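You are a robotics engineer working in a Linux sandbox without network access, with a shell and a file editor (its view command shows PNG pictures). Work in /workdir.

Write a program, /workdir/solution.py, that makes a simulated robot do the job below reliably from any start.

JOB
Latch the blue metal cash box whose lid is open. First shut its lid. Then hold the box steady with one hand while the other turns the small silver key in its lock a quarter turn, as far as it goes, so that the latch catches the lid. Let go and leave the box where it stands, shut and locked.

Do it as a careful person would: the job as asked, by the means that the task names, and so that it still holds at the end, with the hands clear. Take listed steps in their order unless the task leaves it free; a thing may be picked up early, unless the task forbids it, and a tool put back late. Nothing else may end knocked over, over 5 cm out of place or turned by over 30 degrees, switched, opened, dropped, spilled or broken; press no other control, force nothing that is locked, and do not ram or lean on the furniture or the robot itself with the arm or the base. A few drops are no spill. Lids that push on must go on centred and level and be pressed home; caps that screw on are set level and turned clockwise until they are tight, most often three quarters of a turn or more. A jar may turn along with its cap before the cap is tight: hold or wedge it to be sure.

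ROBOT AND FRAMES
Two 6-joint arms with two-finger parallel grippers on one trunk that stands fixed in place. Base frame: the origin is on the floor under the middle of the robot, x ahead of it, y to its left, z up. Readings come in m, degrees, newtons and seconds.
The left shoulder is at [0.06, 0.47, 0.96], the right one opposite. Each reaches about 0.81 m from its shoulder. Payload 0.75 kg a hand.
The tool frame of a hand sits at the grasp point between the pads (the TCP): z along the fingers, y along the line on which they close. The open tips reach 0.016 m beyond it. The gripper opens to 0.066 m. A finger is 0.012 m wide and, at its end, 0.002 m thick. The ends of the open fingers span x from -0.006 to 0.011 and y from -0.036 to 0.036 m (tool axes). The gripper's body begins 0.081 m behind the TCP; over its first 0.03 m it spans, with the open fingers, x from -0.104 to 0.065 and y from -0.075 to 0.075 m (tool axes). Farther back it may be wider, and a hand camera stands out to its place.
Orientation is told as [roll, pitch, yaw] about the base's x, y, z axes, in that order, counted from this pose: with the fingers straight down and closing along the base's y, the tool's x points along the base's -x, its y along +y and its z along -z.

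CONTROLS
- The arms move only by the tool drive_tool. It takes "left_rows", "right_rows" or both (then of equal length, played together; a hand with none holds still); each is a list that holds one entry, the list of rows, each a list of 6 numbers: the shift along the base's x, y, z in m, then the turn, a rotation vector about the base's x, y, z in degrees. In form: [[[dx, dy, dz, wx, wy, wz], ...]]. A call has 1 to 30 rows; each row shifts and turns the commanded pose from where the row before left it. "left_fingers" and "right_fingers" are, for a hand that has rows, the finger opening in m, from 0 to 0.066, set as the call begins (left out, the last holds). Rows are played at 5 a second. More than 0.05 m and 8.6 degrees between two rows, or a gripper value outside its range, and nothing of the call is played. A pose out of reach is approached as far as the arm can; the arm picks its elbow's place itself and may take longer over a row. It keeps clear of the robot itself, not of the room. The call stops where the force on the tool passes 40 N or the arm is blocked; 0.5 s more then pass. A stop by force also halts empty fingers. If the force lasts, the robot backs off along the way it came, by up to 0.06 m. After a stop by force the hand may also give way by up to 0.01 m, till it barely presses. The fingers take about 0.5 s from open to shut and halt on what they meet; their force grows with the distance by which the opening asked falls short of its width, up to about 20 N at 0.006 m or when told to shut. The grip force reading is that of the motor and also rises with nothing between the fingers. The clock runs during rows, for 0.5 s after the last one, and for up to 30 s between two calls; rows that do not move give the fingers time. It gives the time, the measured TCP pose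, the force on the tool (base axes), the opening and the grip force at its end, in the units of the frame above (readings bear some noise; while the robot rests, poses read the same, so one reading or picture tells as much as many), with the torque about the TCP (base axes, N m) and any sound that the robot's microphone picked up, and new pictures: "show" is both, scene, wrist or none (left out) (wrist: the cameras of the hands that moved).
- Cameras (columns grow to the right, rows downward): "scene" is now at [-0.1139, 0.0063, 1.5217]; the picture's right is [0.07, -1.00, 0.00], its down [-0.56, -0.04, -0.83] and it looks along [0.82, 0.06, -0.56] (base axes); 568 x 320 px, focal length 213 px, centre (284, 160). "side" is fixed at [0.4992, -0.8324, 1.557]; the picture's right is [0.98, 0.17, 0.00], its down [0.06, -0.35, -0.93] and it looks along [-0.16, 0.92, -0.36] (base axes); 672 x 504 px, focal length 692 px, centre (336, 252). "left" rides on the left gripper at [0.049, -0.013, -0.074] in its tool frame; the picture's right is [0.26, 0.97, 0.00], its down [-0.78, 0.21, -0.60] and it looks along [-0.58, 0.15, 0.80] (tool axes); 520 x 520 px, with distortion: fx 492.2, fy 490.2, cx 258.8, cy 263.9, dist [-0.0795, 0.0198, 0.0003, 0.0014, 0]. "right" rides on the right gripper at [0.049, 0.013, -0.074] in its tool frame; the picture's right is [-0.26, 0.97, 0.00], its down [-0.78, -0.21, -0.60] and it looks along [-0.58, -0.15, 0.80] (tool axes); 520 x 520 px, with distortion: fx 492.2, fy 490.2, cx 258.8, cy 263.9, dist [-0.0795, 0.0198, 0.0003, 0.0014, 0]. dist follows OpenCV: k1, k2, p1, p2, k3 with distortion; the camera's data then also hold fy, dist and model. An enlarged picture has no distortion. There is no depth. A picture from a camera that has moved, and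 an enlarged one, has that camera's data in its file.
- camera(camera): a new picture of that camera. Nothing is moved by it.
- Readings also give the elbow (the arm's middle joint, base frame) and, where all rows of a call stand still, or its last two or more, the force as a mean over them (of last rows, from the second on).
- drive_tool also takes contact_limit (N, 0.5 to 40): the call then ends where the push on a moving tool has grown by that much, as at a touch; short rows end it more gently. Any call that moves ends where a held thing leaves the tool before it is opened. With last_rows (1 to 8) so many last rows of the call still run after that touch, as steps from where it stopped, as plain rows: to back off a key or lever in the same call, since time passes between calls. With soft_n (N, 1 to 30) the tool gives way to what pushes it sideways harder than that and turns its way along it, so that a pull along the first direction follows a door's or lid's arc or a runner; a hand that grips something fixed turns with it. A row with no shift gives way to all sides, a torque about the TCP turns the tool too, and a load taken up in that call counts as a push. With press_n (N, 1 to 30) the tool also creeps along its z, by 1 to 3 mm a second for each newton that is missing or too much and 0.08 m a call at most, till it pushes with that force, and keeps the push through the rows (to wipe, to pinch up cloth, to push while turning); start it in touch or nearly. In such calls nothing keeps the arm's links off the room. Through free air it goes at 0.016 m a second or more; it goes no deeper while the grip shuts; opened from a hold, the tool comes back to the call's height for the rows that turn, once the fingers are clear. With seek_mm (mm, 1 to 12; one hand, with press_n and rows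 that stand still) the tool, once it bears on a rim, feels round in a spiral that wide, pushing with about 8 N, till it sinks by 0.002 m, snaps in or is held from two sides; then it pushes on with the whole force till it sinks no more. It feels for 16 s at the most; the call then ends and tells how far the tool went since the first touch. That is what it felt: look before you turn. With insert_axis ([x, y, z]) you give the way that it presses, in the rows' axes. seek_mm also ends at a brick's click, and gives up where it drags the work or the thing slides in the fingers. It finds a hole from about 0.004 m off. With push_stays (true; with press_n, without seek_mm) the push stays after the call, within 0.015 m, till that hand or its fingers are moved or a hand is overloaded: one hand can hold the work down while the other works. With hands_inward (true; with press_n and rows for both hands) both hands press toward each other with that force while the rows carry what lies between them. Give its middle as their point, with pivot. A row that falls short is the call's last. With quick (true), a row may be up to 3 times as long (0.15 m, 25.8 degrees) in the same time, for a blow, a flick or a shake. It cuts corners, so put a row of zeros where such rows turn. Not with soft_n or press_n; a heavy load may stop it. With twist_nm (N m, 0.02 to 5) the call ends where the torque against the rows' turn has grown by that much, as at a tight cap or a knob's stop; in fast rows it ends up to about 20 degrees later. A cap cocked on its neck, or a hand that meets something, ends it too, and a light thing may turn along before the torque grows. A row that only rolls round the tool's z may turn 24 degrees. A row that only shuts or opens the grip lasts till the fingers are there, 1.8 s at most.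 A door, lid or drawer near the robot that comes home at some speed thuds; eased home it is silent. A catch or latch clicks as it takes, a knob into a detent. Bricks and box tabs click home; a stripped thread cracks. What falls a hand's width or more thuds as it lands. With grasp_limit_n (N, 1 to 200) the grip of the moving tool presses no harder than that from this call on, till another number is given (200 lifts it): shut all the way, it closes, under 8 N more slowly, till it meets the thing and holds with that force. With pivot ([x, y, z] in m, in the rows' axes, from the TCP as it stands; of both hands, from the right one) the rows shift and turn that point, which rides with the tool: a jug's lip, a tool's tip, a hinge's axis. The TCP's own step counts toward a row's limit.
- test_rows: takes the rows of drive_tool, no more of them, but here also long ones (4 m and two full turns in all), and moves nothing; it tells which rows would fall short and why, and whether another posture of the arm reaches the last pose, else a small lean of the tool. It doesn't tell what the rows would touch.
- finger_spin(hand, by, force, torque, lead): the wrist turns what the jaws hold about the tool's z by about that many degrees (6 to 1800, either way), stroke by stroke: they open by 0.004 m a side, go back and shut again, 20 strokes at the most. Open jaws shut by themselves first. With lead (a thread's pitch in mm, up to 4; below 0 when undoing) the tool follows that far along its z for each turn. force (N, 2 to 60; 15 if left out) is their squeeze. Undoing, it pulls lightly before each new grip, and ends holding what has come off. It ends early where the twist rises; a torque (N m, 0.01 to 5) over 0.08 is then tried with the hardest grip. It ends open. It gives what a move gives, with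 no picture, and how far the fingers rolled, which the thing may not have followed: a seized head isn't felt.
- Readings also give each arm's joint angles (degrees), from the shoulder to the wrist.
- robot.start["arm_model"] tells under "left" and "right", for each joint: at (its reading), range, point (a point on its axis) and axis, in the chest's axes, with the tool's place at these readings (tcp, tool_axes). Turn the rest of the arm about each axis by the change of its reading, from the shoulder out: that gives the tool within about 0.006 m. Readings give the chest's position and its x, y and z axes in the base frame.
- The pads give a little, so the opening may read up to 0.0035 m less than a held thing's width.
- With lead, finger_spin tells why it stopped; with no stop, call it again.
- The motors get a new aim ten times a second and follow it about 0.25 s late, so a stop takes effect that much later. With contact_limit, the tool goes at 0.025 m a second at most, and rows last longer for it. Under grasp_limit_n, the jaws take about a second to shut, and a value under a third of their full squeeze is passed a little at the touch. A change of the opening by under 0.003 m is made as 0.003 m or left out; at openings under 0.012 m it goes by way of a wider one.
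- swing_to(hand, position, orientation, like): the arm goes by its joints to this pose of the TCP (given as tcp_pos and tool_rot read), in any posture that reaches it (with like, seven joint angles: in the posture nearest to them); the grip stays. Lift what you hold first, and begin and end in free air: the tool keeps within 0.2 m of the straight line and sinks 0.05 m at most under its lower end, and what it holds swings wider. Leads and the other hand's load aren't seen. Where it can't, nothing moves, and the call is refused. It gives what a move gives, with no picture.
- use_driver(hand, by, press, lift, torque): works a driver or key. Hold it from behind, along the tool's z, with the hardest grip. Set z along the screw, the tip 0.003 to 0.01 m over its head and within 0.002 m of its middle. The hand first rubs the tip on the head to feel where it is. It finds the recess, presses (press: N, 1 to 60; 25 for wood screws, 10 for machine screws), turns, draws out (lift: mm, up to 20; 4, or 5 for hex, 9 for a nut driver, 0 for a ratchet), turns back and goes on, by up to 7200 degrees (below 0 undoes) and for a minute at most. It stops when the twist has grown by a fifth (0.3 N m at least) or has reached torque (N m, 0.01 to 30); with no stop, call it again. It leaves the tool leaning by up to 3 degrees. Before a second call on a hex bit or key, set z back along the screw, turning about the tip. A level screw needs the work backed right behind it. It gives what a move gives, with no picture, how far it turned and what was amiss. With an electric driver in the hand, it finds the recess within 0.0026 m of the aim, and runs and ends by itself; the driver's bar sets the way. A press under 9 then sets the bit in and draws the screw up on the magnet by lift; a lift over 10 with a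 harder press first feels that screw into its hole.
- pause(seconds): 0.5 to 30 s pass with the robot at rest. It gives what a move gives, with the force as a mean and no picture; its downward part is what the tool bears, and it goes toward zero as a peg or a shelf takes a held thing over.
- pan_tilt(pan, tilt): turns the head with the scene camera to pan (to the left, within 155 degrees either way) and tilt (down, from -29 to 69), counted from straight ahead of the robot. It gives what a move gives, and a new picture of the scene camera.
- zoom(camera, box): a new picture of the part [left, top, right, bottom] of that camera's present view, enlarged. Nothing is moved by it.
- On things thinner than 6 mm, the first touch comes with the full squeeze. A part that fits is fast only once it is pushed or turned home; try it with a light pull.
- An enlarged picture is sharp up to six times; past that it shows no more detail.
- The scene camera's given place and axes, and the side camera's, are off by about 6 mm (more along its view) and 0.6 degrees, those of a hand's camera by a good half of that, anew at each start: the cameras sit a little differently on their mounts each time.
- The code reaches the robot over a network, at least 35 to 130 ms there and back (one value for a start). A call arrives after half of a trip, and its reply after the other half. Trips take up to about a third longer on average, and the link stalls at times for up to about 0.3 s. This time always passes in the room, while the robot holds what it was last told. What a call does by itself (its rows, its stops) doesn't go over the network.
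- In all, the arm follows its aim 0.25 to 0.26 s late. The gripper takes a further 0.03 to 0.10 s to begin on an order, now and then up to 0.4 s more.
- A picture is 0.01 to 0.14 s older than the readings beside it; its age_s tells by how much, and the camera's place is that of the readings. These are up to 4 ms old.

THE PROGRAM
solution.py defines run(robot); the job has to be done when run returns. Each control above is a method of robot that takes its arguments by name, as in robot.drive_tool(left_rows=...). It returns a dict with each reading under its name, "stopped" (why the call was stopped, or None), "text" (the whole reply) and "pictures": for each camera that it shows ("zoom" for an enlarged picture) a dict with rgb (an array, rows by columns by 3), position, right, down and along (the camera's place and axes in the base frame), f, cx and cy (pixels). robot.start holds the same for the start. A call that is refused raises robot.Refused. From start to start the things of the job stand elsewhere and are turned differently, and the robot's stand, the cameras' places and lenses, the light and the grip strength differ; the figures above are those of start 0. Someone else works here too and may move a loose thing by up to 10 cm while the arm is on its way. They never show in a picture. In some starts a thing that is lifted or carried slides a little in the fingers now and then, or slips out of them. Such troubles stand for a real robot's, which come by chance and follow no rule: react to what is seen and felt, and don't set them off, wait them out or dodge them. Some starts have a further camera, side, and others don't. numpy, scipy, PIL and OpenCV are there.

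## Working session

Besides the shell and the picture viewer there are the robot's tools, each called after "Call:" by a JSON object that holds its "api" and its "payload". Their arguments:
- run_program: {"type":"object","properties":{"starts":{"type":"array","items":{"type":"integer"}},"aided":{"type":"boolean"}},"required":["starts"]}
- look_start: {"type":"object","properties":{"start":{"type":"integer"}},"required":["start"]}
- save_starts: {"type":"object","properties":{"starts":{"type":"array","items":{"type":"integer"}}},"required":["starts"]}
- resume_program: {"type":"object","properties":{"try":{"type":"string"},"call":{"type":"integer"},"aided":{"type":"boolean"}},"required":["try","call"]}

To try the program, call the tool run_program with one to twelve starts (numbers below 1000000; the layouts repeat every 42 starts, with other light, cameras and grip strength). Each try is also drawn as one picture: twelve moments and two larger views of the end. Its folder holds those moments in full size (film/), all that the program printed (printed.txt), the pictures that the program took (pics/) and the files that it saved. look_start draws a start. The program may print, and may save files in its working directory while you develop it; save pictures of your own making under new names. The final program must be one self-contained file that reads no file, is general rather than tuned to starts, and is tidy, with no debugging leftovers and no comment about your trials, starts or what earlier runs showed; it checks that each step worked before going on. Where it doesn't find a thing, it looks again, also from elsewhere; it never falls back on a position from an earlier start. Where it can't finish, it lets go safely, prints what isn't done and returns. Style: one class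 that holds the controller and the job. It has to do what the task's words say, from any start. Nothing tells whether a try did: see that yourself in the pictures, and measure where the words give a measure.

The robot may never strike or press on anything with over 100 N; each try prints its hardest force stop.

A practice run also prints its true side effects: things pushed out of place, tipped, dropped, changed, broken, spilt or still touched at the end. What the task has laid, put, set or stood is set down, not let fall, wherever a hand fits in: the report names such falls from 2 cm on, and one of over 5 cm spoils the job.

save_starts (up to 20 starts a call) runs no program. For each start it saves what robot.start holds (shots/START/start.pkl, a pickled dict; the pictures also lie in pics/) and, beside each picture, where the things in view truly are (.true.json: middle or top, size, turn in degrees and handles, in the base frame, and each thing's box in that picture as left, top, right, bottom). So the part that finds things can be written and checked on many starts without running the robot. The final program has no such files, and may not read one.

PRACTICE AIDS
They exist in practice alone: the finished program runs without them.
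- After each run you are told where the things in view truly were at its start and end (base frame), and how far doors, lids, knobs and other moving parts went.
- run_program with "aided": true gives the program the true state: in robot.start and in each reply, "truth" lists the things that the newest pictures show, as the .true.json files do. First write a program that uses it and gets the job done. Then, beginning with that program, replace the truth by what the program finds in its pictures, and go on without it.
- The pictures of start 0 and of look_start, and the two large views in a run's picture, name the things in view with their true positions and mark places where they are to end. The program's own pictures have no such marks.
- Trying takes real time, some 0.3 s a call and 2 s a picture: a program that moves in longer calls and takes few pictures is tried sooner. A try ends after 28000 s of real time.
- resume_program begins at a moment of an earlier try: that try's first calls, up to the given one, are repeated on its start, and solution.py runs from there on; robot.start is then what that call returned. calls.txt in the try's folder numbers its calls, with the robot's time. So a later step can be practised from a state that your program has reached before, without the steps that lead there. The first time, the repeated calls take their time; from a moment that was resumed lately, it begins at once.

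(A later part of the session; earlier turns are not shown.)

```bash
cd /workdir; cat > summ.py <<'E'
import pickle,json,glob,os,sys
import numpy as np
for s in sorted(int(os.path.basename(p)) for p in glob.glob('shots/*')):
    d=pickle.load(open(f'shots/{s}/start.pkl','rb'))
    t={x['name']:x for x in json.load(open(f'shots/{s}/pics/000_scene.true.json'))['things']}
    b=t.get('cash box'); l=t.get('cash box lid'); k=t.get('cash box key')
    p=d['pictures']['scene']
    print(s,len(d['pictures']),b['centre'],b['size'],b['yaw'],l['now'],k and k['now'],p['f'],p['position'].round(2), d['right_tcp_pos'])
E
python3 summ.py; python3 - <<'E'
import json,glob
seen={}
for f in glob.glob('/workdir/shots/*/pics/*.true.json'):
    s=f.split('/')[3]
    if s not in('1','2'): continue
    for t in json.load(open(f))['things']:
        if (s,t['name']) not in seen: seen[s,t['name']]=1; print(s,{k:v for k,v in t.items() if k!='box'})
E
```

```text
0 4 [0.46, 0.107, 0.994] [0.21, 0.15, 0.052] -90.0 105.0 90.0 213.1 [-0.11  0.01  1.52] [0.3009, -0.4696, 1.1587]
1 4 [0.46, 0.067, 0.994] [0.21, 0.15, 0.052] -90.0 105.0 90.0 227.3 [-0.12  0.03  1.51] [0.3001, -0.4704, 1.1582]
2 4 [0.578, -0.002, 0.994] [0.21, 0.15, 0.052] -135.0 105.0 90.0 231.1 [-0.12  0.01  1.52] [0.3006, -0.4704, 1.1582]
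3 4 [0.41, 0.134, 0.994] [0.21, 0.15, 0.052] -90.0 105.0 90.0 193.2 [-0.13  0.04  1.51] [0.3002, -0.4699, 1.1587]
4 4 [0.51, -0.145, 0.994] [0.21, 0.15, 0.052] -90.0 105.0 90.0 243.0 [-0.12 -0.01  1.51] [0.3008, -0.4698, 1.1584]
5 4 [0.549, -0.15, 0.994] [0.21, 0.15, 0.052] -90.0 105.0 90.0 228.5 [-0.12 -0.03  1.52] [0.3003, -0.4702, 1.1583]
6 4 [0.515, -0.065, 0.994] [0.21, 0.15, 0.052] -135.0 105.0 90.0 227.3 [-0.11 -0.    1.53] [0.3005, -0.47, 1.1581]
7 4 [0.406, -0.05, 0.994] [0.21, 0.15, 0.052] -90.0 105.0 90.0 201.0 [-0.12 -0.03  1.51] [0.3005, -0.4702, 1.1587]
8 4 [0.46, 0.141, 0.994] [0.21, 0.15, 0.052] -90.0 105.0 90.0 235.2 [-0.11  0.    1.52] [0.3005, -0.4704, 1.1585]
9 4 [0.46, 0.065, 0.994] [0.21, 0.15, 0.052] -90.0 105.0 90.0 223.4 [-0.12  0.    1.5 ] [0.3006, -0.4698, 1.1579]
10 4 [0.41, 0.108, 0.994] [0.21, 0.15, 0.052] -90.0 105.0 90.0 219.6 [-0.12  0.03  1.52] [0.3002, -0.4702, 1.1585]
11 4 [0.576, -0.011, 0.994] [0.21, 0.15, 0.052] -135.0 105.0 90.0 239.3 [-0.12 -0.03  1.52] [0.3008, -0.4699, 1.1587]
12 4 [0.41, -0.06, 0.994] [0.21, 0.15, 0.052] -90.0 105.0 90.0 240.8 [-0.12 -0.03  1.51] [0.3002, -0.4701, 1.1578]
13 4 [0.46, 0.068, 0.994] [0.21, 0.15, 0.052] -90.0 105.0 90.0 252.9 [-0.12  0.02  1.5 ] [0.3005, -0.4703, 1.1578]
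14 4 [0.51, -0.081, 0.994] [0.21, 0.15, 0.052] -90.0 105.0 90.0 204.7 [-0.12 -0.02  1.52] [0.3005, -0.4696, 1.1584]
15 4 [0.557, -0.15, 0.994] [0.21, 0.15, 0.052] -90.0 105.0 90.0 197.8 [-0.12 -0.02  1.5 ] [0.3005, -0.4697, 1.1583]
16 4 [0.46, 0.11, 0.994] [0.21, 0.15, 0.052] -90.0 105.0 90.0 236.9 [-0.12 -0.    1.52] [0.3006, -0.4705, 1.1588]
17 4 [0.46, -0.055, 0.994] [0.21, 0.15, 0.052] -90.0 105.0 90.0 217.9 [-0.12 -0.02  1.5 ] [0.3005, -0.4702, 1.1585]
18 4 [0.41, 0.052, 0.994] [0.21, 0.15, 0.052] -90.0 105.0 90.0 219.7 [-0.12 -0.01  1.5 ] [0.3005, -0.4702, 1.1585]
19 4 [0.612, -0.039, 0.994] [0.21, 0.15, 0.052] -135.0 105.0 90.0 197.2 [-0.12 -0.04  1.54] [0.3006, -0.4702, 1.1581]
20 4 [0.46, -0.058, 0.994] [0.21, 0.15, 0.052] -90.0 105.0 90.0 221.1 [-0.13 -0.03  1.5 ] [0.3004, -0.4697, 1.1586]
21 4 [0.46, 0.096, 0.994] [0.21, 0.15, 0.052] -90.0 105.0 90.0 258.9 [-0.12  0.    1.5 ] [0.3004, -0.4702, 1.1586]
22 4 [0.495, -0.1, 0.994] [0.21, 0.15, 0.052] -90.0 105.0 90.0 219.9 [-0.12 -0.02  1.51] [0.3, -0.4701, 1.1585]
23 4 [0.46, 0.15, 0.994] [0.21, 0.15, 0.052] -90.0 105.0 90.0 213.2 [-0.12  0.02  1.51] [0.3008, -0.47, 1.1581]
24 4 [0.41, 0.074, 0.994] [0.21, 0.15, 0.052] -90.0 105.0 90.0 206.6 [-0.11 -0.    1.52] [0.3005, -0.4697, 1.1583]
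25 4 [0.535, -0.05, 0.994] [0.21, 0.15, 0.052] -90.0 105.0 90.0 223.8 [-0.12 -0.01  1.51] [0.3005, -0.4699, 1.1584]
26 4 [0.56, -0.109, 0.994] [0.21, 0.15, 0.052] -90.0 105.0 90.0 222.7 [-0.11 -0.    1.52] [0.3002, -0.4701, 1.1583]
27 4 [0.46, 0.159, 0.994] [0.21, 0.15, 0.052] -90.0 105.0 90.0 211.1 [-0.12  0.    1.52] [0.3004, -0.4702, 1.1587]
28 4 [0.51, 0.145, 0.994] [0.21, 0.15, 0.052] -90.0 105.0 90.0 205.5 [-0.12  0.01  1.52] [0.3, -0.4704, 1.1587]
29 4 [0.41, 0.087, 0.994] [0.21, 0.15, 0.052] -90.0 105.0 90.0 265.0 [-0.12 -0.01  1.51] [0.3008, -0.4694, 1.1579]
30 4 [0.46, 0.069, 0.994] [0.21, 0.15, 0.052] -90.0 105.0 90.0 218.5 [-0.11  0.    1.52] [0.3006, -0.4705, 1.158]
31 4 [0.645, -0.076, 0.994] [0.21, 0.15, 0.052] -135.0 105.0 90.0 261.0 [-0.11 -0.    1.52] [0.3004, -0.4699, 1.1581]
32 4 [0.485, 0.0, 0.994] [0.21, 0.15, 0.052] -90.0 105.0 90.0 192.7 [-0.11 -0.01  1.53] [0.3003, -0.4705, 1.1582]
33 4 [0.46, 0.134, 0.994] [0.21, 0.15, 0.052] -90.0 105.0 90.0 197.4 [-0.12  0.01  1.52] [0.3002, -0.4701, 1.1581]
34 4 [0.41, 0.099, 0.994] [0.21, 0.15, 0.052] -90.0 105.0 90.0 257.3 [-0.12  0.02  1.51] [0.3005, -0.47, 1.1587]
35 4 [0.464, -0.05, 0.994] [0.21, 0.15, 0.052] -90.0 105.0 90.0 247.1 [-0.12 -0.03  1.52] [0.3005, -0.4704, 1.1589]
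36 4 [0.46, 0.086, 0.994] [0.21, 0.15, 0.052] -90.0 105.0 90.0 207.9 [-0.12 -0.02  1.5 ] [0.3002, -0.4702, 1.1584]
37 4 [0.507, 0.15, 0.994] [0.21, 0.15, 0.052] -90.0 105.0 90.0 252.4 [-0.11  0.01  1.52] [0.3003, -0.4706, 1.1586]
38 4 [0.46, 0.07, 0.994] [0.21, 0.15, 0.052] -90.0 105.0 90.0 263.9 [-0.12 -0.01  1.51] [0.3002, -0.4698, 1.1583]
39 4 [0.498, 0.15, 0.994] [0.21, 0.15, 0.052] -90.0 105.0 90.0 197.5 [-0.12  0.04  1.52] [0.3006, -0.4701, 1.1584]
40 4 [0.464, -0.05, 0.994] [0.21, 0.15, 0.052] -90.0 105.0 90.0 261.8 [-0.12  0.01  1.5 ] [0.301, -0.4699, 1.1583]
41 4 [0.464, -0.05, 0.994] [0.21, 0.15, 0.052] -90.0 105.0 90.0 217.8 [-0.11  0.01  1.52] [0.3006, -0.4698, 1.1584]
42 4 [0.46, 0.107, 0.994] [0.21, 0.15, 0.052] -90.0 105.0 90.0 216.1 [-0.12  0.02  1.5 ] [0.301, -0.4696, 1.1586]
43 4 [0.46, 0.067, 0.994] [0.21, 0.15, 0.052] -90.0 105.0 90.0 252.2 [-0.12 -0.01  1.51] [0.3003, -0.4704, 1.158]
44 4 [0.578, -0.002, 0.994] [0.21, 0.15, 0.052] -135.0 105.0 90.0 191.9 [-0.12 -0.02  1.5 ] [0.3006, -0.4702, 1.158]
1000 4 [0.41, 0.099, 0.994] [0.21, 0.15, 0.052] -90.0 105.0 90.0 228.1 [-0.13  0.04  1.51] [0.3004, -0.47, 1.1585]
1001 4 [0.464, -0.05, 0.994] [0.21, 0.15, 0.052] -90.0 105.0 90.0 216.2 [-0.12  0.01  1.51] [0.3004, -0.4704, 1.1588]
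5002 4 [0.51, -0.145, 0.994] [0.21, 0.15, 0.052] -90.0 105.0 90.0 207.6 [-0.11  0.01  1.52] [0.3008, -0.4699, 1.1584]
5003 4 [0.549, -0.15, 0.994] [0.21, 0.15, 0.052] -90.0 105.0 90.0 253.1 [-0.12  0.01  1.51] [0.3002, -0.4702, 1.1583]
77777 4 [0.464, -0.05, 0.994] [0.21, 0.15, 0.052] -90.0 105.0 90.0 234.0 [-0.12  0.02  1.52] [0.3003, -0.4704, 1.159]
2 {'name': 'cash box lid', 'centre': [0.657, -0.084, 1.092], 'handles': [[0.626, -0.131, 1.173]], 'moves': 'turns', 'axis': [0.71, 0.71, 0.0], 'pivot': [0.632, -0.057, 1.02], 'now': 105.0, 'shut_open': [0.0, 105.0]}
2 {'name': 'cash box', 'centre': [0.578, -0.002, 0.994], 'size': [0.21, 0.15, 0.052], 'yaw': -135.0, 'tilt': 0, 'foot_top_z': [0.968, 1.02]}
2 {'name': 'cash box key', 'centre': [0.521, 0.06, 0.994], 'handles': [[0.509, 0.066, 0.996]], 'moves': 'turns', 'axis': [-0.71, 0.71, 0.0], 'pivot': [0.525, 0.051, 0.996], 'now': 90.0, 'shut_open': [0.0, 90.0]}
2 {'name': 'pen button', 'centre': [0.433, -0.661, 1.088], 'moves': 'slides', 'axis': [0.05, 0.04, -1.0], 'now': -0.0, 'shut_open': [0.0, 0.007]}
2 {'name': 'pocket clip', 'centre': [0.48, -0.625, 1.054], 'moves': 'turns', 'axis': [-0.65, 0.76, 0.05], 'pivot': [0.48, -0.626, 1.072], 'now': -0.0, 'shut_open': [0.0, 7.0]}
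2 {'name': 'gel pen', 'centre': [0.435, -0.659, 1.013], 'size': [0.011, 0.013, 0.135], 'yaw': -47.0, 'tilt': 4, 'foot_top_z': [0.946, 1.081]}
1 {'name': 'cash box lid', 'centre': [0.574, 0.066, 1.092], 'handles': [[0.586, 0.01, 1.173]], 'moves': 'turns', 'axis': [0.0, 1.0, 0.0], 'pivot': [0.537, 0.067, 1.02], 'now': 105.0, 'shut_open': [0.0, 105.0]}
1 {'name': 'cash box', 'centre': [0.46, 0.067, 0.994], 'size': [0.21, 0.15, 0.052], 'yaw': -90.0, 'tilt': 0, 'foot_top_z': [0.968, 1.02]}
1 {'name': 'cash box key', 'centre': [0.376, 0.071, 0.994], 'handles': [[0.363, 0.067, 0.996]], 'moves': 'turns', 'axis': [-1.0, 0.0, 0.0], 'pivot': [0.385, 0.067, 0.996], 'now': 90.0, 'shut_open': [0.0, 90.0]}
1 {'name': 'sponge', 'centre': [0.4, 0.73, 0.936], 'corners': [[0.449, 0.752, 0.923], [0.361, 0.767, 0.923], [0.351, 0.708, 0.937], [0.439, 0.693, 0.949]], 'top_z': 0.952}
1 {'name': 'pen test card', 'centre': [0.64, 0.41, 0.92], 'size': [0.127, 0.076, 0.001], 'yaw': -87.0, 'tilt': 0, 'foot_top_z': [0.92, 0.921]}
1 {'name': 'stock card', 'centre': [0.64, 0.58, 0.92], 'size': [0.127, 0.076, 0.001], 'yaw': -90.0, 'tilt': 0, 'foot_top_z': [0.92, 0.921]}
```

```bash
cd /workdir; cat > solution.py <<'E'
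import numpy as np
from PIL import Image
def proj(p,X):
    d=np.array(X)-p['position']; z=d@p['along']
    return np.array([p['cx']+p['f']*(d@p['right'])/z,p['cy']+p['f']*(d@p['down'])/z])
def run(robot):
    s=robot.start
    print([k for k in s]); print(s['truth'])
    t={x['name']:x for x in s['truth']} if isinstance(s['truth'],list) else None
    for cam,X,h in (('scene',[.48,.107,1.05],48),('side',[.48,.107,1.05],110),('side',[.375,.107,1.0],40),('scene',[.375,.107,1.0],20),('side',[.586,.05,1.16],56),('side',[.3,.47,1.28],90)):
        u=proj(s['pictures'][cam],X)
        r=robot.zoom(camera=cam,box=[int(u[0]-h),int(u[1]-h),int(u[0]+h),int(u[1]+h)])
        p=r['pictures']['zoom']
        print(cam,{k:(v if k!='rgb' else v.shape) for k,v in p.items()}, r['text'], list(r))
    r=robot.test_rows(left_rows=[[[0,-.3,-.1,0,-80,0]]])
    print(r)
E
```

```text
(no output)
```

Call:
{"api": "run_program", "payload": {"starts": [0], "aided": true}}

```text
start 0: the program ran to its end; ended at 1 s after 7 calls; force stops 0; side effects: none; picture: runs/004_start0/film.png
truly, at the start (base frame, m): cash box lid middle [0.574, 0.106, 1.092], turned to 105.0 degrees (shut 0.0, open 105.0); cash box middle [0.46, 0.107, 0.994], turned -90.0 degrees; cash box key middle [0.376, 0.111, 0.994], turned to 90.0 degrees (shut 0.0, open 90.0)
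truly, at the end (base frame, m): cash box lid middle [0.574, 0.106, 1.092], turned to 105.0 degrees (shut 0.0, open 105.0); cash box middle [0.46, 0.107, 0.994], turned -90.0 degrees; cash box key middle [0.376, 0.111, 0.994], turned to 90.0 degrees (shut 0.0, open 90.0)
truly, parts that move: cash box lid turns from 0 (shut) to 105 (open) degrees: 105 at the start, 105 to 105 on the way, 105 at the end; cash box key turns from 0 (shut) to 90 (open) degrees: 90 at the start, 90 to 90 on the way, 90 at the end
.1621,  0.9196, -0.3579]), 'f': 1586.1, 'cx': 118.4, 'cy': 38.9, 'age_s': 0.045, 'rgb': (504, 672, 3)} 2.29 times; it has an f, cx and cy of its own ['stopped', 'text', '2.29 times; it has an f, cx and cy of its own', 'truth', 'pictures']
side {'position': array([ 0.4992, -0.8324,  1.557 ]), 'right': array([0.9848, 0.1736, 0.    ]), 'down': array([ 0.0621, -0.3524, -0.9338]), 'along': array([-0.1621,  0.9196, -0.3579]), 'f': 4361.9, 'cx': 172.2, 'cy': -472.5, 'age_s': 0.055, 'rgb': (504, 672, 3)} 6.30 times; it has an f, cx and cy of its own ['stopped', 'text', '6.30 times; it has an f, cx and cy of its own', 'truth', 'pictures']
scene {'position': array([-0.1139,  0.0063,  1.5217]), 'right': array([ 0.0684, -0.9977,  0.    ]), 'down': array([-0.5612, -0.0385, -0.8268]), 'along': array([ 0.8249,  0.0566, -0.5625]), 'f': 1704.7, 'cx': 452.0, 'cy': -208.0, 'age_s': 0.046, 'rgb': (320, 568, 3)} 8.00 times; it has an f, cx and cy of its own ['stopped', 'text', '8.00 times; it has an f, cx and cy of its own', 'truth', 'pictures']
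side {'position': array([ 0.4992, -0.8324,  1.557 ]), 'right': array([0.9848, 0.1736, 0.    ]), 'down': array([ 0.0621, -0.3524, -0.9338]), 'along': array([-0.1621,  0.9196, -0.3579]), 'f': 3115.6, 'cx': -451.5, 'cy': 36.0, 'age_s': 0.032, 'rgb': (504, 672, 3)} 4.50 times; it has an f, cx and cy of its own ['stopped', 'text', '4.50 times; it has an f, cx and cy of its own', 'truth', 'pictures']
side {'position': array([ 0.4992, -0.8324,  1.557 ]), 'right': array([0.9848, 0.1736, 0.    ]), 'down': array([ 0.0621, -0.3524, -0.9338]), 'along': array([-0.1621,  0.9196, -0.3579]), 'f': 1938.6, 'cx': 294.0, 'cy': 562.8, 'age_s': 0.051, 'rgb': (504, 672, 3)} 2.80 times; it has an f, cx and cy of its own ['stopped', 'text', '2.80 times; it has an f, cx and cy of its own', 'truth', 'pictures']
{'stopped': None, 'text': 'every row is in reach', 'every row is in reach': '', 'truth': [{'name': 'cash box lid', 'centre': [0.574, 0.106, 1.092], 'handles': [[0.586, 0.05, 1.173]], 'moves': 'turns', 'axis': [0.0, 1.0, 0.0], 'pivot': [0.537, 0.107, 1.02], 'now': 105.0, 'shut_open': [0.0, 105.0]}, {'name': 'cash box', 'centre': [0.46, 0.107, 0.994], 'size': [0.21, 0.15, 0.052], 'yaw': -90.0, 'tilt': 0, 'foot_top_z': [0.968, 1.02]}, {'name': 'cash box key', 'centre': [0.376, 0.111, 0.994], 'handles': [[0.363, 0.107, 0.996]], 'moves': 'turns', 'axis': [-1.0, 0.0, 0.0], 'pivot': [0.385, 0.107, 0.996], 'now': 90.0, 'shut_open': [0.0, 90.0]}], 'pictures': {}}
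```

```bash
cd /workdir; ls -R runs/004_start0; cat runs/004_start0/calls.txt; python3 - <<'E'
from PIL import Image
import glob
fs=sorted(glob.glob('/workdir/runs/004_start0/pics/*zoom*.png'))
W=Image.new('RGB',(672*3,504*2))
for i,f in enumerate(fs): W.paste(Image.open(f),((i%3)*672,(i//3)*504))
W.save('/workdir/pics/z.png')
E
```

```text
runs/004_start0:
calls.txt
film
film.png
pics
printed.txt
solution.py

runs/004_start0/film:
00_0s.png
01_0s.png
02_0s.png
03_0s.png
04_0s.png
05_0s.png
06_1s.png
07_1s.png
08_1s.png
09_1s.png
10_1s.png
11_1s.png

runs/004_start0/pics:
000_left.json
000_left.png
000_right.json
000_right.png
000_scene.json
000_scene.png
000_side.json
000_side.png
001_zoom.json
001_zoom.png
002_zoom.json
002_zoom.png
003_zoom.json
003_zoom.png
004_zoom.json
004_zoom.png
005_zoom.json
005_zoom.png
006_zoom.json
006_zoom.png
1 0.1 s zoom
2 0.2 s zoom
3 0.3 s zoom
4 0.4 s zoom
5 0.5 s zoom
6 0.7 s zoom
7 0.8 s test_rows
```

View /workdir/pics/z.png

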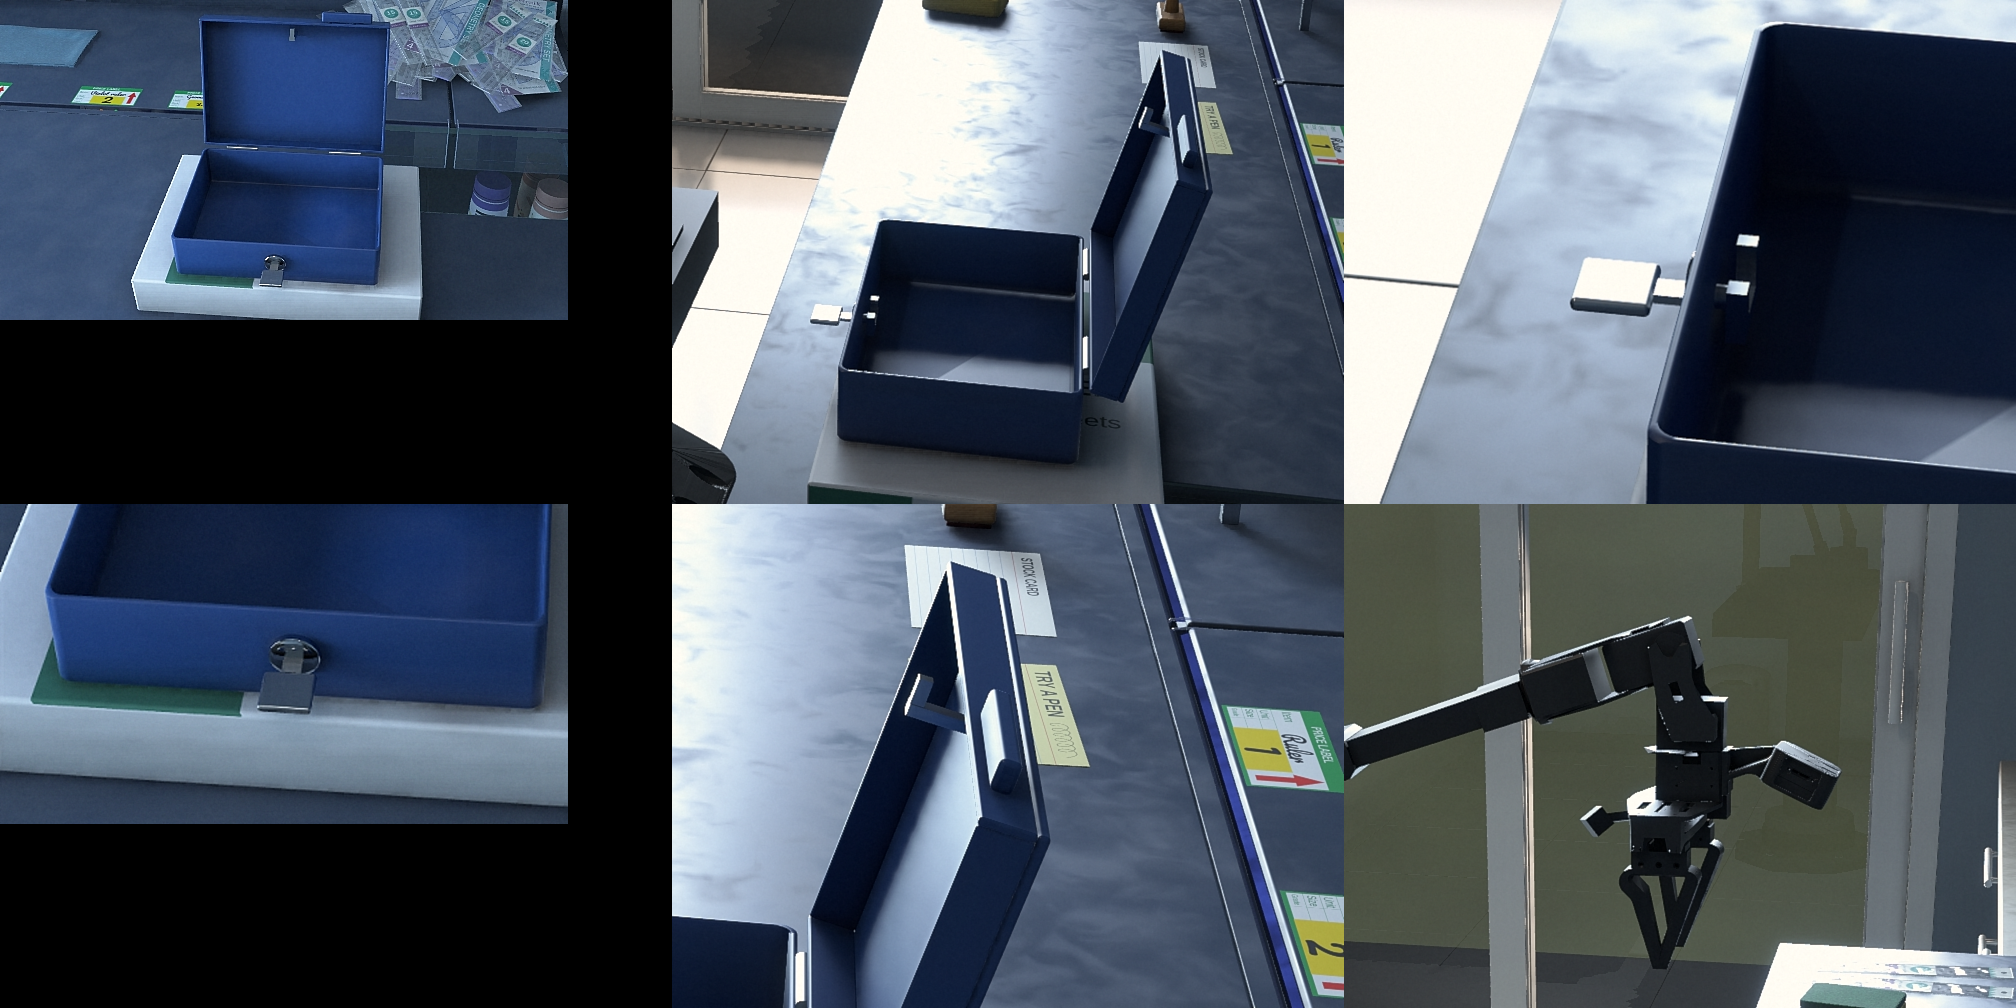

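```bash
mkdir -p /workdir/dev; cd /workdir/dev; cat > kin.py <<'E'
import numpy as np
from scipy.spatial.transform import Rotation as Rot
DOWN=np.diag([-1.,1.,-1.])
def unit(v): v=np.asarray(v,float); return v/np.linalg.norm(v)
def turn(axis,deg): return Rot.from_rotvec(unit(axis)*np.radians(deg)).as_matrix()
def frame(z,x):
    z=unit(z); x=np.asarray(x,float); x=unit(x-z*(x@z)); return np.column_stack([x,np.cross(z,x),z])
class Arm:
    def __init__(s,m,chest):
        s.J=[0,1,3,4,5,6]
        s.at=np.array(m['at'])[s.J]; s.rng=np.array(m['range'])[s.J]
        s.pt=np.array(m['point'])[s.J]+chest; s.ax=np.array(m['axis'])[s.J]
        s.tcp=np.array(m['tcp'])+chest; s.R=np.array(m['tool_axes']).T
        u,_,v=np.linalg.svd(s.R); s.R=u@v
    def fk(s,q):
        R=np.eye(3); t=np.zeros(3); P=[];A=[]
        for i in range(6):
            P.append(R@s.pt[i]+t); A.append(R@s.ax[i])
            Ri=turn(s.ax[i],q[i]-s.at[i]); t=t+R@(s.pt[i]-Ri@s.pt[i]); R=R@Ri
        return R@s.tcp+t,R@s.R,np.array(P),np.array(A)
    def ik(s,p,R,q):
        q=np.array(q,float)
        for it in range(60):
            p0,R0,P,A=s.fk(q)
            e=np.r_[p-p0,0.2*Rot.from_matrix(R@R0.T).as_rotvec()]
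            if np.linalg.norm(e)<2e-4: break
            J=np.vstack([np.cross(A,p0-P).T,0.2*A.T])
            d=np.degrees(np.linalg.solve(J.T@J+1e-5*np.eye(6),J.T@e))
            q+=d*min(1,15/np.abs(d).max())
        return q,np.linalg.norm(e)
E
cat > t1.py <<'E'
from kin import *
import pickle,json
np.set_printoptions(precision=3,suppress=True,linewidth=200)
d=pickle.load(open('../shots/0/start.pkl','rb'))
arms={h:Arm(d['arm_model'][h],np.array(d['chest position'])) for h in('left','right')}
print(arms['left'].R, arms['left'].fk(arms['left'].at)[0])
def path_ik(a,p,R):
    p0,R0,_,_=a.fk(a.at); q=a.at.copy(); rv=Rot.from_matrix(R@R0.T).as_rotvec(); mn=999
    for t in np.linspace(0,1,12)[1:]:
        q,e=a.ik(p0+(p-p0)*t,Rot.from_rotvec(rv*t).as_matrix()@R0,q); mn=min(mn,abs(q[4]))
    return q.round(),round(e,3),round(mn)
for s in (0,3,4,5,7,15,25,28,32,2,6,31):
    t={x['name']:x for x in json.load(open(f'../shots/{s}/pics/000_scene.true.json'))['things']}
    c=np.array(t['cash box']['centre']); c[2]=1.02; yaw=t['cash box']['yaw']+90
    B=turn([0,0,1],yaw); u,v,w=B.T
    print(s,c,yaw)
    for h,sg in(('left',1),('right',-1)):
        a=arms[h]
        k=c+B@[-.1,0,-.024]
        R=frame(u,-v)
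        print('  ',h,'key',*path_ik(a,k,R),*path_ik(a,k,turn(u,90)@R))
        for th in (105,50,0):
            r=-np.cos(np.radians(th))*u+np.sin(np.radians(th))*w; n=np.cross(r,v)*1
            z=-sg*v*np.cos(.3)+u*np.sin(.3)
            p=c+.077*u+.12*r+sg*.105*v
            print('       lid',th,*path_ik(a,p,frame(z,-r)),end='')
        print()
E
python3 t1.py
```

```text
[[-1.     0.001 -0.006]
 [ 0.001  1.    -0.001]
 [ 0.006 -0.001 -1.   ]] [0.3   0.47  1.158]
0 [0.46  0.107 1.02 ] 0.0
   left key [  75.   23.  114. -101.   79.  228.] 0.0 33 [  75.   23.  114. -101.   79.  138.] 0.0 58
       lid 105 [  9.  22.  84.  97.  65. -93.] 0.0 58       lid 50 [  11.    5.  114.  104.   65. -160.] 0.0 42       lid 0 [  13.    9.  129.  113.   71. -233.] 0.0 14
   right key [ 80.  61.  40. -92.  80.  11.] 0.0 80 [ 80.  61.  40. -92.  80. 101.] 0.0 66
       lid 105 [ 32.  38.  57.  95.  41. -83.] 0.0 36       lid 50 [  40.   21.   90.  119.   39. -164.] 0.0 15       lid 0 [  43.   24.  105. -222.   48.  121.] 0.0 15
3 [0.41  0.134 1.02 ] 0.0
   left key [ 81.  18. 123. -97.  85. 231.] 0.0 37 [ 81.  18. 123. -97.  85. 141.] 0.0 63
       lid 105 [  6.  12.  99.  98.  69. -98.] 0.0 61       lid 50 [   8.   -5.  125.  103.   69. -162.] 0.0 46       lid 0 [   9.    2.  141.  112.   74. -236.] 0.0 17
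   right key [ 85.  78.   6. -89.  85.  -6.] 0.001 85 [ 85.  76.  10. -90.  85.  86.] 0.002 70
       lid 105 [ 38.  32.  68. 103.  36. -91.] 0.0 31       lid 50 [  47.   18.   95.  128.   34. -172.] 0.0 8       lid 0 [  51.   22.  109. -211.   45.  113.] 0.0 22
4 [ 0.51  -0.145  1.02 ] 0.0
   left key [ 76.  69.  25. -91.  74. 184.] 0.024 39 [ 76.  74.  13. -90.  75.  88.] 0.028 65
       lid 105 [ 33.  59.  19.  74.  40. -55.] 0.013 38       lid 50 [  39.   33.   70.  109.   36. -152.] 0.0 15       lid 0 [  43.   34.   88. -228.   42.  129.] 0.0 13
   right key [  65.   20.  118. -109.   74.   51.] 0.0 71 [  65.   20.  118. -109.   74.  141.] 0.0 51
       lid 105 [  3.  31.  69.  94.  70. -86.] 0.0 63       lid 50 [   4.   12.  103.  100.   71. -156.] 0.0 47       lid 0 [   5.   16.  120.  106.   75. -227.] 0.0 21
5 [ 0.549 -0.15   1.02 ] 0.0
   left key [ 73.  73.  17. -90.  71. 180.] 0.04 37 [ 73.  80.   2. -87.  71.  82.] 0.039 63
       lid 105 [ 31.  60.  18.  72.  38. -53.] 0.046 38       lid 50 [  37.   41.   56.  100.   36. -141.] 0.0 18       lid 0 [  40.   39.   77. -235.   41.  137.] 0.0 10
   right key [  59.   22.  115. -113.   70.   51.] 0.0 67 [  59.   22.  115. -113.   70.  141.] 0.0 47
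       lid 105 [  3.  40.  53.  91.  70. -79.] 0.0 64       lid 50 [   3.   19.   93.   98.   71. -152.] 0.0 47       lid 0 [   4.   21.  111.  104.   75. -223.] 0.0 21
7 [ 0.406 -0.05   1.02 ] 0.0
   left key [ 85.  45.  72. -92.  85. 207.] 0.0 43 [ 85.  45.  72. -92.  85. 117.] 0.0 68
       lid 105 [ 30.  22.  84. 106.  45. -98.] 0.0 38       lid 50 [  38.    7.  110.  123.   43. -171.] 0.0 16       lid 0 [  43.   13.  124. -219.   54.  115.] 0.0 15
   right key [ 84.  29. 102. -94.  85.  41.] 0.0 85 [ 84.  29. 102. -94.  85. 131.] 0.0 66
       lid 105 [ 17.  14.  95. 103.  58. -99.] 0.0 50       lid 50 [  23.   -1.  121.  113.   56. -166.] 0.0 31       lid 0 [ 27.   5. 136. -53. -64. -60.] 0.0 2
15 [ 0.557 -0.15   1.02 ] 0.0
   left key [ 72.  73.  16. -90.  70. 179.] 0.042 37 [ 72.  82.  -1. -87.  70.  80.] 0.04 63
       lid 105 [ 31.  59.  21.  73.  37. -54.] 0.052 37       lid 50 [  37.   42.   53.   98.   37. -138.] 0.0 18       lid 0 [  39.   41.   75. -237.   41.  139.] 0.0 10
   right key [  58.   23.  114. -114.   69.   51.] 0.0 66 [  58.   23.  114. -114.   69.  141.] 0.0 46
       lid 105 [  3.  43.  48.  90.  70. -77.] 0.0 64       lid 50 [   3.   20.   91.   98.   71. -151.] 0.0 47       lid 0 [   4.   22.  109.  104.   74. -223.] 0.0 21
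25 [ 0.535 -0.05   1.02 ] 0.0
   left key [ 71.  50.  61. -97.  73. 202.] 0.0 34 [ 71.  50.  61. -97.  73. 112.] 0.0 59
       lid 105 [ 23.  52.  31.  84.  50. -66.] 0.0 46       lid 50 [  28.   26.   81.  107.   47. -153.] 0.0 25       lid 0 [  31.   28.   98. -237.   53.  132.] 0.0 5
   right key [  67.   34.   93. -104.   72.   39.] 0.0 72 [  67.   34.   93. -104.   72.  129.] 0.0 54
       lid 105 [ 13.  40.  53.  92.  60. -79.] 0.0 54       lid 50 [  17.   19.   92.  104.   59. -154.] 0.0 36       lid 0 [  18.   22.  109.  115.   64. -227.] 0.0 11
28 [0.51  0.145 1.02 ] 0.0
   left key [  65.   20.  118. -109.   74.  231.] 0.0 23 [  65.   20.  118. -109.   74.  141.] 0.0 51
       lid 105 [  3.  31.  69.  94.  70. -86.] 0.0 63       lid 50 [   4.   12.  103.  100.   71. -156.] 0.0 47       lid 0 [   5.   16.  120.  106.   75. -227.] 0.0 21
   right key [ 76.  69.  25. -91.  75.   4.] 0.025 75 [ 76.  75.  13. -90.  75.  88.] 0.028 65
       lid 105 [ 33.  59.  19.  74.  40. -55.] 0.013 38       lid 50 [  39.   33.   70.  109.   36. -152.] 0.0 15       lid 0 [  43.   34.   88. -228.   42.  129.] 0.0 13
32 [0.485 0.    1.02 ] 0.0
   left key [ 75.  39.  84. -98.  77. 213.] 0.0 35 [ 75.  39.  84. -98.  77. 123.] 0.0 61
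       lid 105 [ 20.  32.  67.  97.  53. -87.] 0.0 48       lid 50 [  25.   14.  100.  111.   52. -160.] 0.0 28       lid 0 [ 28.  18. 115. -55. -59. -54.] 0.0 3
   right key [ 75.  39.  84. -98.  77.  33.] 0.0 77 [ 75.  39.  84. -98.  77. 123.] 0.0 61
       lid 105 [ 20.  32.  67.  97.  53. -87.] 0.0 48       lid 50 [  25.   14.  100.  111.   52. -160.] 0.0 28       lid 0 [ 28.  18. 116. -55. -59. -54.] 0.0 3
2 [ 0.578 -0.002  1.02 ] -45.0
   left key [ 40.  26. 108. 173.  44. -85.] 0.0 24 [ 40.  26. 108.  -7. -44.   5.] 0.0 4
       lid 105 [ 21.  67.   9.  88.  92. -61.] 0.218 87       lid 50 [  18.   60.   25.   91.   97. -123.] 0.12 68       lid 0 [ 16.  71.  17.  90. 103. 182.] 0.085 103
   right key [ 66.  78.   7. -91. 116.  -5.] 0.161 101 [ 66.  74.  14. -89. 113.  89.] 0.152 84
       lid 105 [  33.   14.   96. -165.   20.  180.] 0.0 6       lid 50 [  48.   14.  101. -138.   32.  104.] 0.0 28       lid 0 [  54.   24.  106. -142.   46.   61.] 0.0 46
6 [ 0.515 -0.065  1.02 ] -45.0
   left key [ 53.  26. 107. 192.  44. -98.] 0.0 13 [  53.   26.  107. -168.   44.  172.] 0.0 11
       lid 105 [ 27.  66.  12.  91.  78. -63.] 0.166 78       lid 50 [  24.   61.   22.   90.   92. -121.] 0.092 62       lid 0 [ 23.  73.  12.  91.  94. 185.] 0.042 94
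   right key [ 69.  83.  -3. -95. 114. -11.] 0.06 101 [ 69.  70.  23. -89. 115.  93.] 0.064 84
       lid 105 [ 30.  -2. 116.   5. -25.  10.] 0.0 3       lid 50 [  49.   -1.  121. -141.   36.  109.] 0.0 29       lid 0 [  57.   11.  126. -143.   54.   66.] 0.0 49
31 [ 0.645 -0.076  1.02 ] -45.0
   left key [ 42.  41.  79. 174.  30. -85.] 0.0 19 [ 42.  41.  79.  -6. -30.   5.] 0.0 2
       lid 105 [ 23.  62.  23.  83.  85. -67.] 0.295 83       lid 50 [  21.   62.   23.   89.   91. -122.] 0.199 66       lid 0 [ 20.  68.  25.  89.  98. 176.] 0.167 98
   right key [ 58.  72.  18. -89. 105.   1.] 0.115 100 [ 58.  73.  16. -90. 104.  89.] 0.112 80
       lid 105 [  20.   18.   89.  156.   19. -142.] 0.0 9       lid 50 [  34.   14.  100. -165.   25.  128.] 0.0 15       lid 0 [  40.   22.  108. -161.   42.   76.] 0.0 36
```

```bash
cd /workdir/dev; cat > base.py <<'E'
np.set_printoptions(precision=4,suppress=True,linewidth=200)
import pickle
def proj(p,X):
    d=np.array(X)-p['position']; z=d@p['along']
    return np.array([p['cx']+p['f']*(d@p['right'])/z,p['cy']+p['f']*(d@p['down'])/z])
def rpy(R): return Rot.from_matrix(R@DOWN).as_euler('xyz',degrees=True)
class Dev:
    def __init__(s,robot):
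        s.r=robot; s.last=dict(robot.start); s.cmd={h:s.pose(h) for h in('left','right')}
        d=robot.start
        if 'arm_model' in d: s.arms={h:Arm(d['arm_model'][h],np.array(d['chest position'])) for h in('left','right')}
    def pose(s,h):
        return np.array(s.last[h+'_tcp_pos']),Rot.from_euler('xyz',s.last[h+'_tool_rot'],degrees=True).as_matrix()@DOWN
    def take(s,r):
        s.last.update(r); return r
    def rep(s,h,tag=''):
        p,R=s.pose(h); pc,Rc=s.cmd[h]
        t={x['name']:x for x in s.last.get('truth',[])}
        print(tag,h,'t',s.last['clock'],'p',p,'err mm',((p-pc)*1000).round(1),'rot',np.degrees(Rot.from_matrix(R@Rc.T).as_rotvec()).round(1),'F',s.last[h+'_wrist_force'],'M',s.last[h+'_moment'],'w',s.last[h+'_gripper_width'],'q',s.last[h+'_joint angles'],'stop',s.last['stopped'],
          {k[9:]:v.get('now',v['centre']) for k,v in t.items() if k.startswith('cash')})
    def move(s,h,p,R=None,step=.03,ang=7,hold=0,n=None,**kw):
        p0,R0=s.cmd[h]; R=R0 if R is None else R; p=np.array(p,float)
        rv=np.degrees(Rot.from_matrix(R@R0.T).as_rotvec())
        n=n or int(max(1,np.ceil(np.linalg.norm(p-p0)/step),np.ceil(np.linalg.norm(rv)/ang)))
        rows=[[*((p-p0)/n),*(rv/n)]]*n+[[0]*6]*hold
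        rows=[[float(x) for x in r] for r in rows]
        if 'fingers' in kw: kw[h+'_fingers']=kw.pop('fingers')
        for i in range(0,len(rows),30): r=s.take(s.r.drive_tool(**{h+'_rows':[rows[i:i+30]]},**kw))
        s.cmd[h]=(p,R); return r
    def swing(s,h,p,R,q=None):
        kw={} if q is None else dict(like=[float(x) for x in np.insert(q,2,0)])
        r=s.take(s.r.swing_to(hand=h,position=[float(x) for x in p],orientation=[float(x) for x in rpy(R)],**kw))
        s.cmd[h]=(np.array(p),R); return r
    def zoom(s,cam,X,h):
        u=proj(s.r.start['pictures'][cam],X)
        return s.r.zoom(camera=cam,box=[int(u[0]-h*4/3),int(u[1]-h),int(u[0]+h*4/3),int(u[1]+h)])
E
cat > e1.py <<'E'
def run(robot):
    D=Dev(robot); u,v,w=np.eye(3)
    r=D.move('left',[.3,.37,1.2]); D.rep('left'); print(r['text'])
    for i in range(3): D.move('left',[.3,.37,1.2],hold=2); D.rep('left','still')
    k=np.array([.385,.107,.996])
    R=frame(u,-v)
    r=D.swing('left',k+[-.1,.1,.15],R,[70,15,110,79,-79,48]); D.rep('left','swing'); print(r['text'])
    D.move('left',k+[-.1,.1,.15],hold=2); D.rep('left','still')
    D.move('left',k+[-.12,0,.03],R,show='both',fingers=.03); D.rep('left','pre')
    D.zoom('side',k+[-.2,0,0],110); D.zoom('scene',k+[-.15,0,0],50)
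    D.move('left',k+[-.12,0,.03],hold=2); D.rep('left','still')
    for d in ([0,0,.003],[0,0,.006],[0,0,.009],[0,0,0.003],[0,0,-.003],[0,.003,-.003],[0,.006,-.003],[0,0,0],[.003,0,0],[.006,0,0]):
        D.move('left',k+[-.12,0,.03]+d,hold=2); D.rep('left',str(d))
    D.move('left',k+[-.07,0,.02],R,show='wrist'); D.rep('left','near')
    D.move('left',k+[-.07,0,.02],R,hold=3,show='wrist',fingers=0.0); D.rep('left','shut')
    D.move('left',k+[-.07,0,.02],turn(u,90)@R,show='wrist',fingers=0.03); D.rep('left','rolled')
    D.zoom('side',k+[-.2,0,0],110); D.zoom('scene',k+[-.15,0,0],50)
E
cat kin.py base.py e1.py > ../solution.py
cat > mont.py <<'E'
import sys
from PIL import Image
out=sys.argv[1]; cols=int(sys.argv[2]); fs=sys.argv[3:]
ims=[Image.open(f).convert('RGB') for f in fs]
w=max(i.width for i in ims); h=max(i.height for i in ims)
W=Image.new('RGB',(w*cols,h*((len(ims)+cols-1)//cols)))
for i,im in enumerate(ims): W.paste(im,((i%cols)*w,(i//cols)*h))
W.save(out)
E
```

```text
(no output)
```

Call:
{"api": "run_program", "payload": {"starts": [0], "aided": true}}

```text
start 0: the program ran to its end; ended at 33 s after 25 calls; force stops 0; side effects: none; picture: runs/005_start0/film.png
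truly, at the start (base frame, m): cash box lid middle [0.574, 0.106, 1.092], turned to 105.0 degrees (shut 0.0, open 105.0); cash box middle [0.46, 0.107, 0.994], turned -90.0 degrees; cash box key middle [0.376, 0.111, 0.994], turned to 90.0 degrees (shut 0.0, open 90.0)
truly, at the end (base frame, m): cash box lid middle [0.574, 0.106, 1.092], turned to 105.0 degrees (shut 0.0, open 105.0); cash box middle [0.46, 0.107, 0.994], turned -90.0 degrees; cash box key middle [0.376, 0.111, 0.994], turned to 90.0 degrees (shut 0.0, open 90.0); paper ream middle [0.48, 0.107, 0.944], turned 0.0 degrees
truly, parts that move: cash box lid turns from 0 (shut) to 105 (open) degrees: 105 at the start, 105 to 105 on the way, 105 at the end; cash box key turns from 0 (shut) to 90 (open) degrees: 90 at the start, 90 to 90 on the way, 90 at the end
.003] left t 19.1 p [0.2651 0.1071 1.023 ] err mm [ 0.1  0.1 -6. ] rot [ 1.   0.2 -0.3] F [0.2, 5.7, 1.2] M [0.03, 0.19, -0.18] w 0.03 q [89.2, 16.8, 0.0, 116.5, 89.3, -89.0, 42.4] stop None {'lid': 105.0, '': [0.46, 0.107, 0.994], 'key': 90.0}
[0, 0, -0.003] left t 20.5 p [0.2651 0.1065 1.0198] err mm [ 0.1 -0.5 -3.2] rot [ 0.5  0.2 -0.2] F [0.2, 3.1, 4.2] M [0.08, 0.11, -0.19] w 0.03 q [89.2, 17.4, 0.0, 116.5, 89.3, -89.1, 43.4] stop None {'lid': 105.0, '': [0.46, 0.107, 0.994], 'key': 90.0}
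[0, 0.003, -0.003] left t 21.7 p [0.2651 0.1076 1.0188] err mm [ 0.1 -2.4 -4.2] rot [ 0.3  0.2 -0.2] F [1.5, -4.2, 4.0] M [0.04, 0.16, -0.22] w 0.03 q [89.1, 17.4, 0.0, 116.8, 89.3, -89.1, 43.9] stop None {'lid': 105.0, '': [0.46, 0.107, 0.994], 'key': 90.0}
[0, 0.006, -0.003] left t 22.9 p [0.2651 0.1101 1.016 ] err mm [ 0.1 -2.9 -7. ] rot [ 0.8  0.2 -0.2] F [1.4, -8.0, 1.3] M [-0.01, 0.08, -0.2] w 0.03 q [89.1, 17.4, 0.0, 117.5, 89.3, -89.1, 44.0] stop None {'lid': 105.0, '': [0.46, 0.107, 0.994], 'key': 90.0}
[0, 0, 0] left t 24.1 p [0.2651 0.1081 1.018 ] err mm [ 0.1  1.1 -8. ] rot [ 0.9  0.2 -0.2] F [1.0, 10.2, 0.2] M [-0.03, 0.09, -0.09] w 0.03 q [89.2, 17.4, 0.0, 116.9, 89.3, -89.1, 43.4] stop None {'lid': 105.0, '': [0.46, 0.107, 0.994], 'key': 90.0}
[0.003, 0, 0] left t 25.4 p [0.2672 0.108  1.0192] err mm [-0.8  1.  -6.8] rot [0.9 0.1 0.1] F [-1.1, 11.2, -0.4] M [-0.02, -0.35, 0.21] w 0.03 q [88.8, 17.4, 0.0, 116.6, 89.3, -89.1, 43.2] stop None {'lid': 105.0, '': [0.46, 0.107, 0.994], 'key': 90.0}
[0.006, 0, 0] left t 26.6 p [0.2706 0.1084 1.0186] err mm [-0.4  1.4 -7.4] rot [0.8 0.4 0.3] F [-2.4, 9.2, 0.3] M [-0.05, -0.18, 0.43] w 0.03 q [88.3, 17.4, 0.0, 116.6, 89.2, -88.7, 43.1] stop None {'lid': 105.0, '': [0.46, 0.107, 0.994], 'key': 90.0}
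near left t 27.6 p [0.3125 0.1096 1.0111] err mm [-2.5  2.6 -4.9] rot [0.8 0.5 0.3] F [-2.7, 13.3, 2.8] M [0.0, -0.17, 0.4] w 0.03 q [81.7, 18.8, 0.0, 116.2, 84.6, -84.0, 44.4] stop None {'lid': 105.0, '': [0.46, 0.107, 0.994], 'key': 90.0}
shut left t 29.2 p [0.3137 0.1087 1.011 ] err mm [-1.3  1.7 -5. ] rot [0.6 0.4 0.3] F [-2.3, 12.9, 2.6] M [0.0, 0.1, 0.07] w 0.0 q [81.5, 19.0, 0.0, 116.0, 84.5, -83.9, 44.6] stop None {'lid': 105.0, '': [0.46, 0.107, 0.994], 'key': 90.0}
rolled left t 32.5 p [0.3147 0.108  1.011 ] err mm [-0.3  1.  -5. ] rot [0.3 0.4 0.2] F [-1.1, 5.6, 2.3] M [-0.07, 0.11, -0.05] w 0.03 q [81.4, 19.0, 0.0, 115.9, 84.3, -83.7, -45.2] stop None {'lid': 105.0, '': [0.46, 0.107, 0.994], 'key': 90.0}
```

```bash
cd /workdir; head -45 runs/005_start0/printed.txt | cut -c1-230; ls runs/005_start0/pics/*.png; cd runs/005_start0/pics; python3 /workdir/dev/mont.py /workdir/pics/z.png 3 $(ls *.png | grep -v ^000)
```

```text
 left t 1.4 p [0.2981 0.3709 1.1978] err mm [-1.9  0.9 -2.2] rot [ 0.1 -0.1  0.1] F [-9.9, 4.5, -13.8] M [-0.19, -0.4, -0.02] w 0.066 q [22.6, -13.2, 0.0, 77.1, 0.0, 116.4, 22.6] stop None {'lid': 105.0, '': [0.46, 0.107, 0.994], 
clock: 1.4
left_tcp_pos: [0.2981, 0.3709, 1.1978]
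left_tool_rot: [0.1, 0.3, 0.0]
left_wrist_force: [-9.9, 4.5, -13.8]
left_moment: [-0.19, -0.4, -0.02]
left_gripper_width: 0.066
left_grip_force: 0.2
left_joint angles: [22.6, -13.2, 0.0, 77.1, 0.0, 116.4, 22.6]
left_elbow: [0.0499, 0.474, 1.266]
right_tcp_pos: [0.3009, -0.4696, 1.1587]
right_tool_rot: [0.1, 0.3, -0.1]
right_wrist_force: [-2.3, 0.5, -2.0]
right_moment: [-0.05, -0.23, -0.01]
right_gripper_width: 0.066
right_grip_force: 0.1
right_joint angles: [0.0, -19.2, 0.0, 90.7, 0.1, 108.9, 0.0]
right_elbow: [0.017, -0.4699, 1.2631]
left joints allow a turn about the tool's z of: [190.0, -150.0]
chest position: [-0.0001, -0.0, 0.96]
chest axes: [[1.0, 0.0, 0.0], [0.0, 1.0, 0.0], [0.0, 0.0, 1.0]]
head pan, tilt: [3.9, 34.2]
still left t 2.6 p [0.2978 0.3698 1.1983] err mm [-2.2 -0.2 -1.7] rot [ 0.1 -0.1 -0. ] F [-9.2, 4.7, -14.3] M [-0.22, -0.4, -0.05] w 0.066 q [22.9, -13.1, 0.0, 76.9, 0.0, 116.5, 22.7] stop None {'lid': 105.0, '': [0.46, 0.107, 0.9
still left t 3.8 p [0.2978 0.3698 1.1985] err mm [-2.2 -0.2 -1.5] rot [ 0.1 -0.2 -0. ] F [-7.6, 4.7, -12.6] M [-0.19, -0.35, -0.02] w 0.066 q [22.9, -13.1, 0.0, 76.9, 0.0, 116.5, 22.7] stop None {'lid': 105.0, '': [0.46, 0.107, 0.
still left t 5.0 p [0.2978 0.3697 1.1987] err mm [-2.2 -0.3 -1.3] rot [ 0.1 -0.2 -0. ] F [-8.3, 3.8, -10.7] M [-0.19, -0.34, -0.05] w 0.066 q [22.9, -13.1, 0.0, 76.8, 0.0, 116.6, 22.7] stop None {'lid': 105.0, '': [0.46, 0.107, 0.
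swing left t 9.8 p [0.2857 0.2058 1.1448] err mm [ 0.7 -1.2 -1.2] rot [-0.1  0.4 -0.3] F [2.5, -3.5, 4.8] M [0.01, 0.18, -0.46] w 0.066 q [84.4, -13.2, 0.0, 126.7, 87.9, -84.3, 23.7] stop None {'lid': 105.0, '': [0.46, 0.107, 0.99
clock: 9.8
left_tcp_pos: [0.2857, 0.2058, 1.1448]
left_tool_rot: [-89.6, 0.1, 89.7]
left_wrist_force: [2.5, -3.5, 4.8]
left_moment: [0.01, 0.18, -0.46]
left_gripper_width: 0.066
left_grip_force: 0.1
left_joint angles: [84.4, -13.2, 0.0, 126.7, 87.9, -84.3, 23.7]
left_elbow: [0.0589, 0.4809, 1.2661]
right_tcp_pos: [0.3008, -0.4696, 1.1587]
right_tool_rot: [0.1, 0.3, -0.1]
right_wrist_force: [-0.2, -0.1, -0.8]
right_moment: [-0.05, -0.16, -0.02]
right_gripper_width: 0.066
right_grip_force: 0.0
right_joint angles: [0.0, -19.2, 0.0, 90.6, 0.2, 108.9, 0.0]
right_elbow: [0.0179, -0.47, 1.2631]
chest position: [-0.0001, -0.0, 0.96]
chest axes: [[1.0, 0.0, 0.0], [0.0, 1.0, 0.0], [0.0, 0.0, 1.0]]
runs/005_start0/pics/000_left.png
runs/005_start0/pics/000_right.png
runs/005_start0/pics/000_scene.png
runs/005_start0/pics/000_side.png
runs/005_start0/pics/009_left.png
runs/005_start0/pics/009_scene.png
runs/005_start0/pics/010_zoom.png
runs/005_start0/pics/011_zoom.png
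runs/005_start0/pics/025_left.png
runs/005_start0/pics/026_left.png
runs/005_start0/pics/028_left.png
runs/005_start0/pics/029_zoom.png
runs/005_start0/pics/030_zoom.png
```

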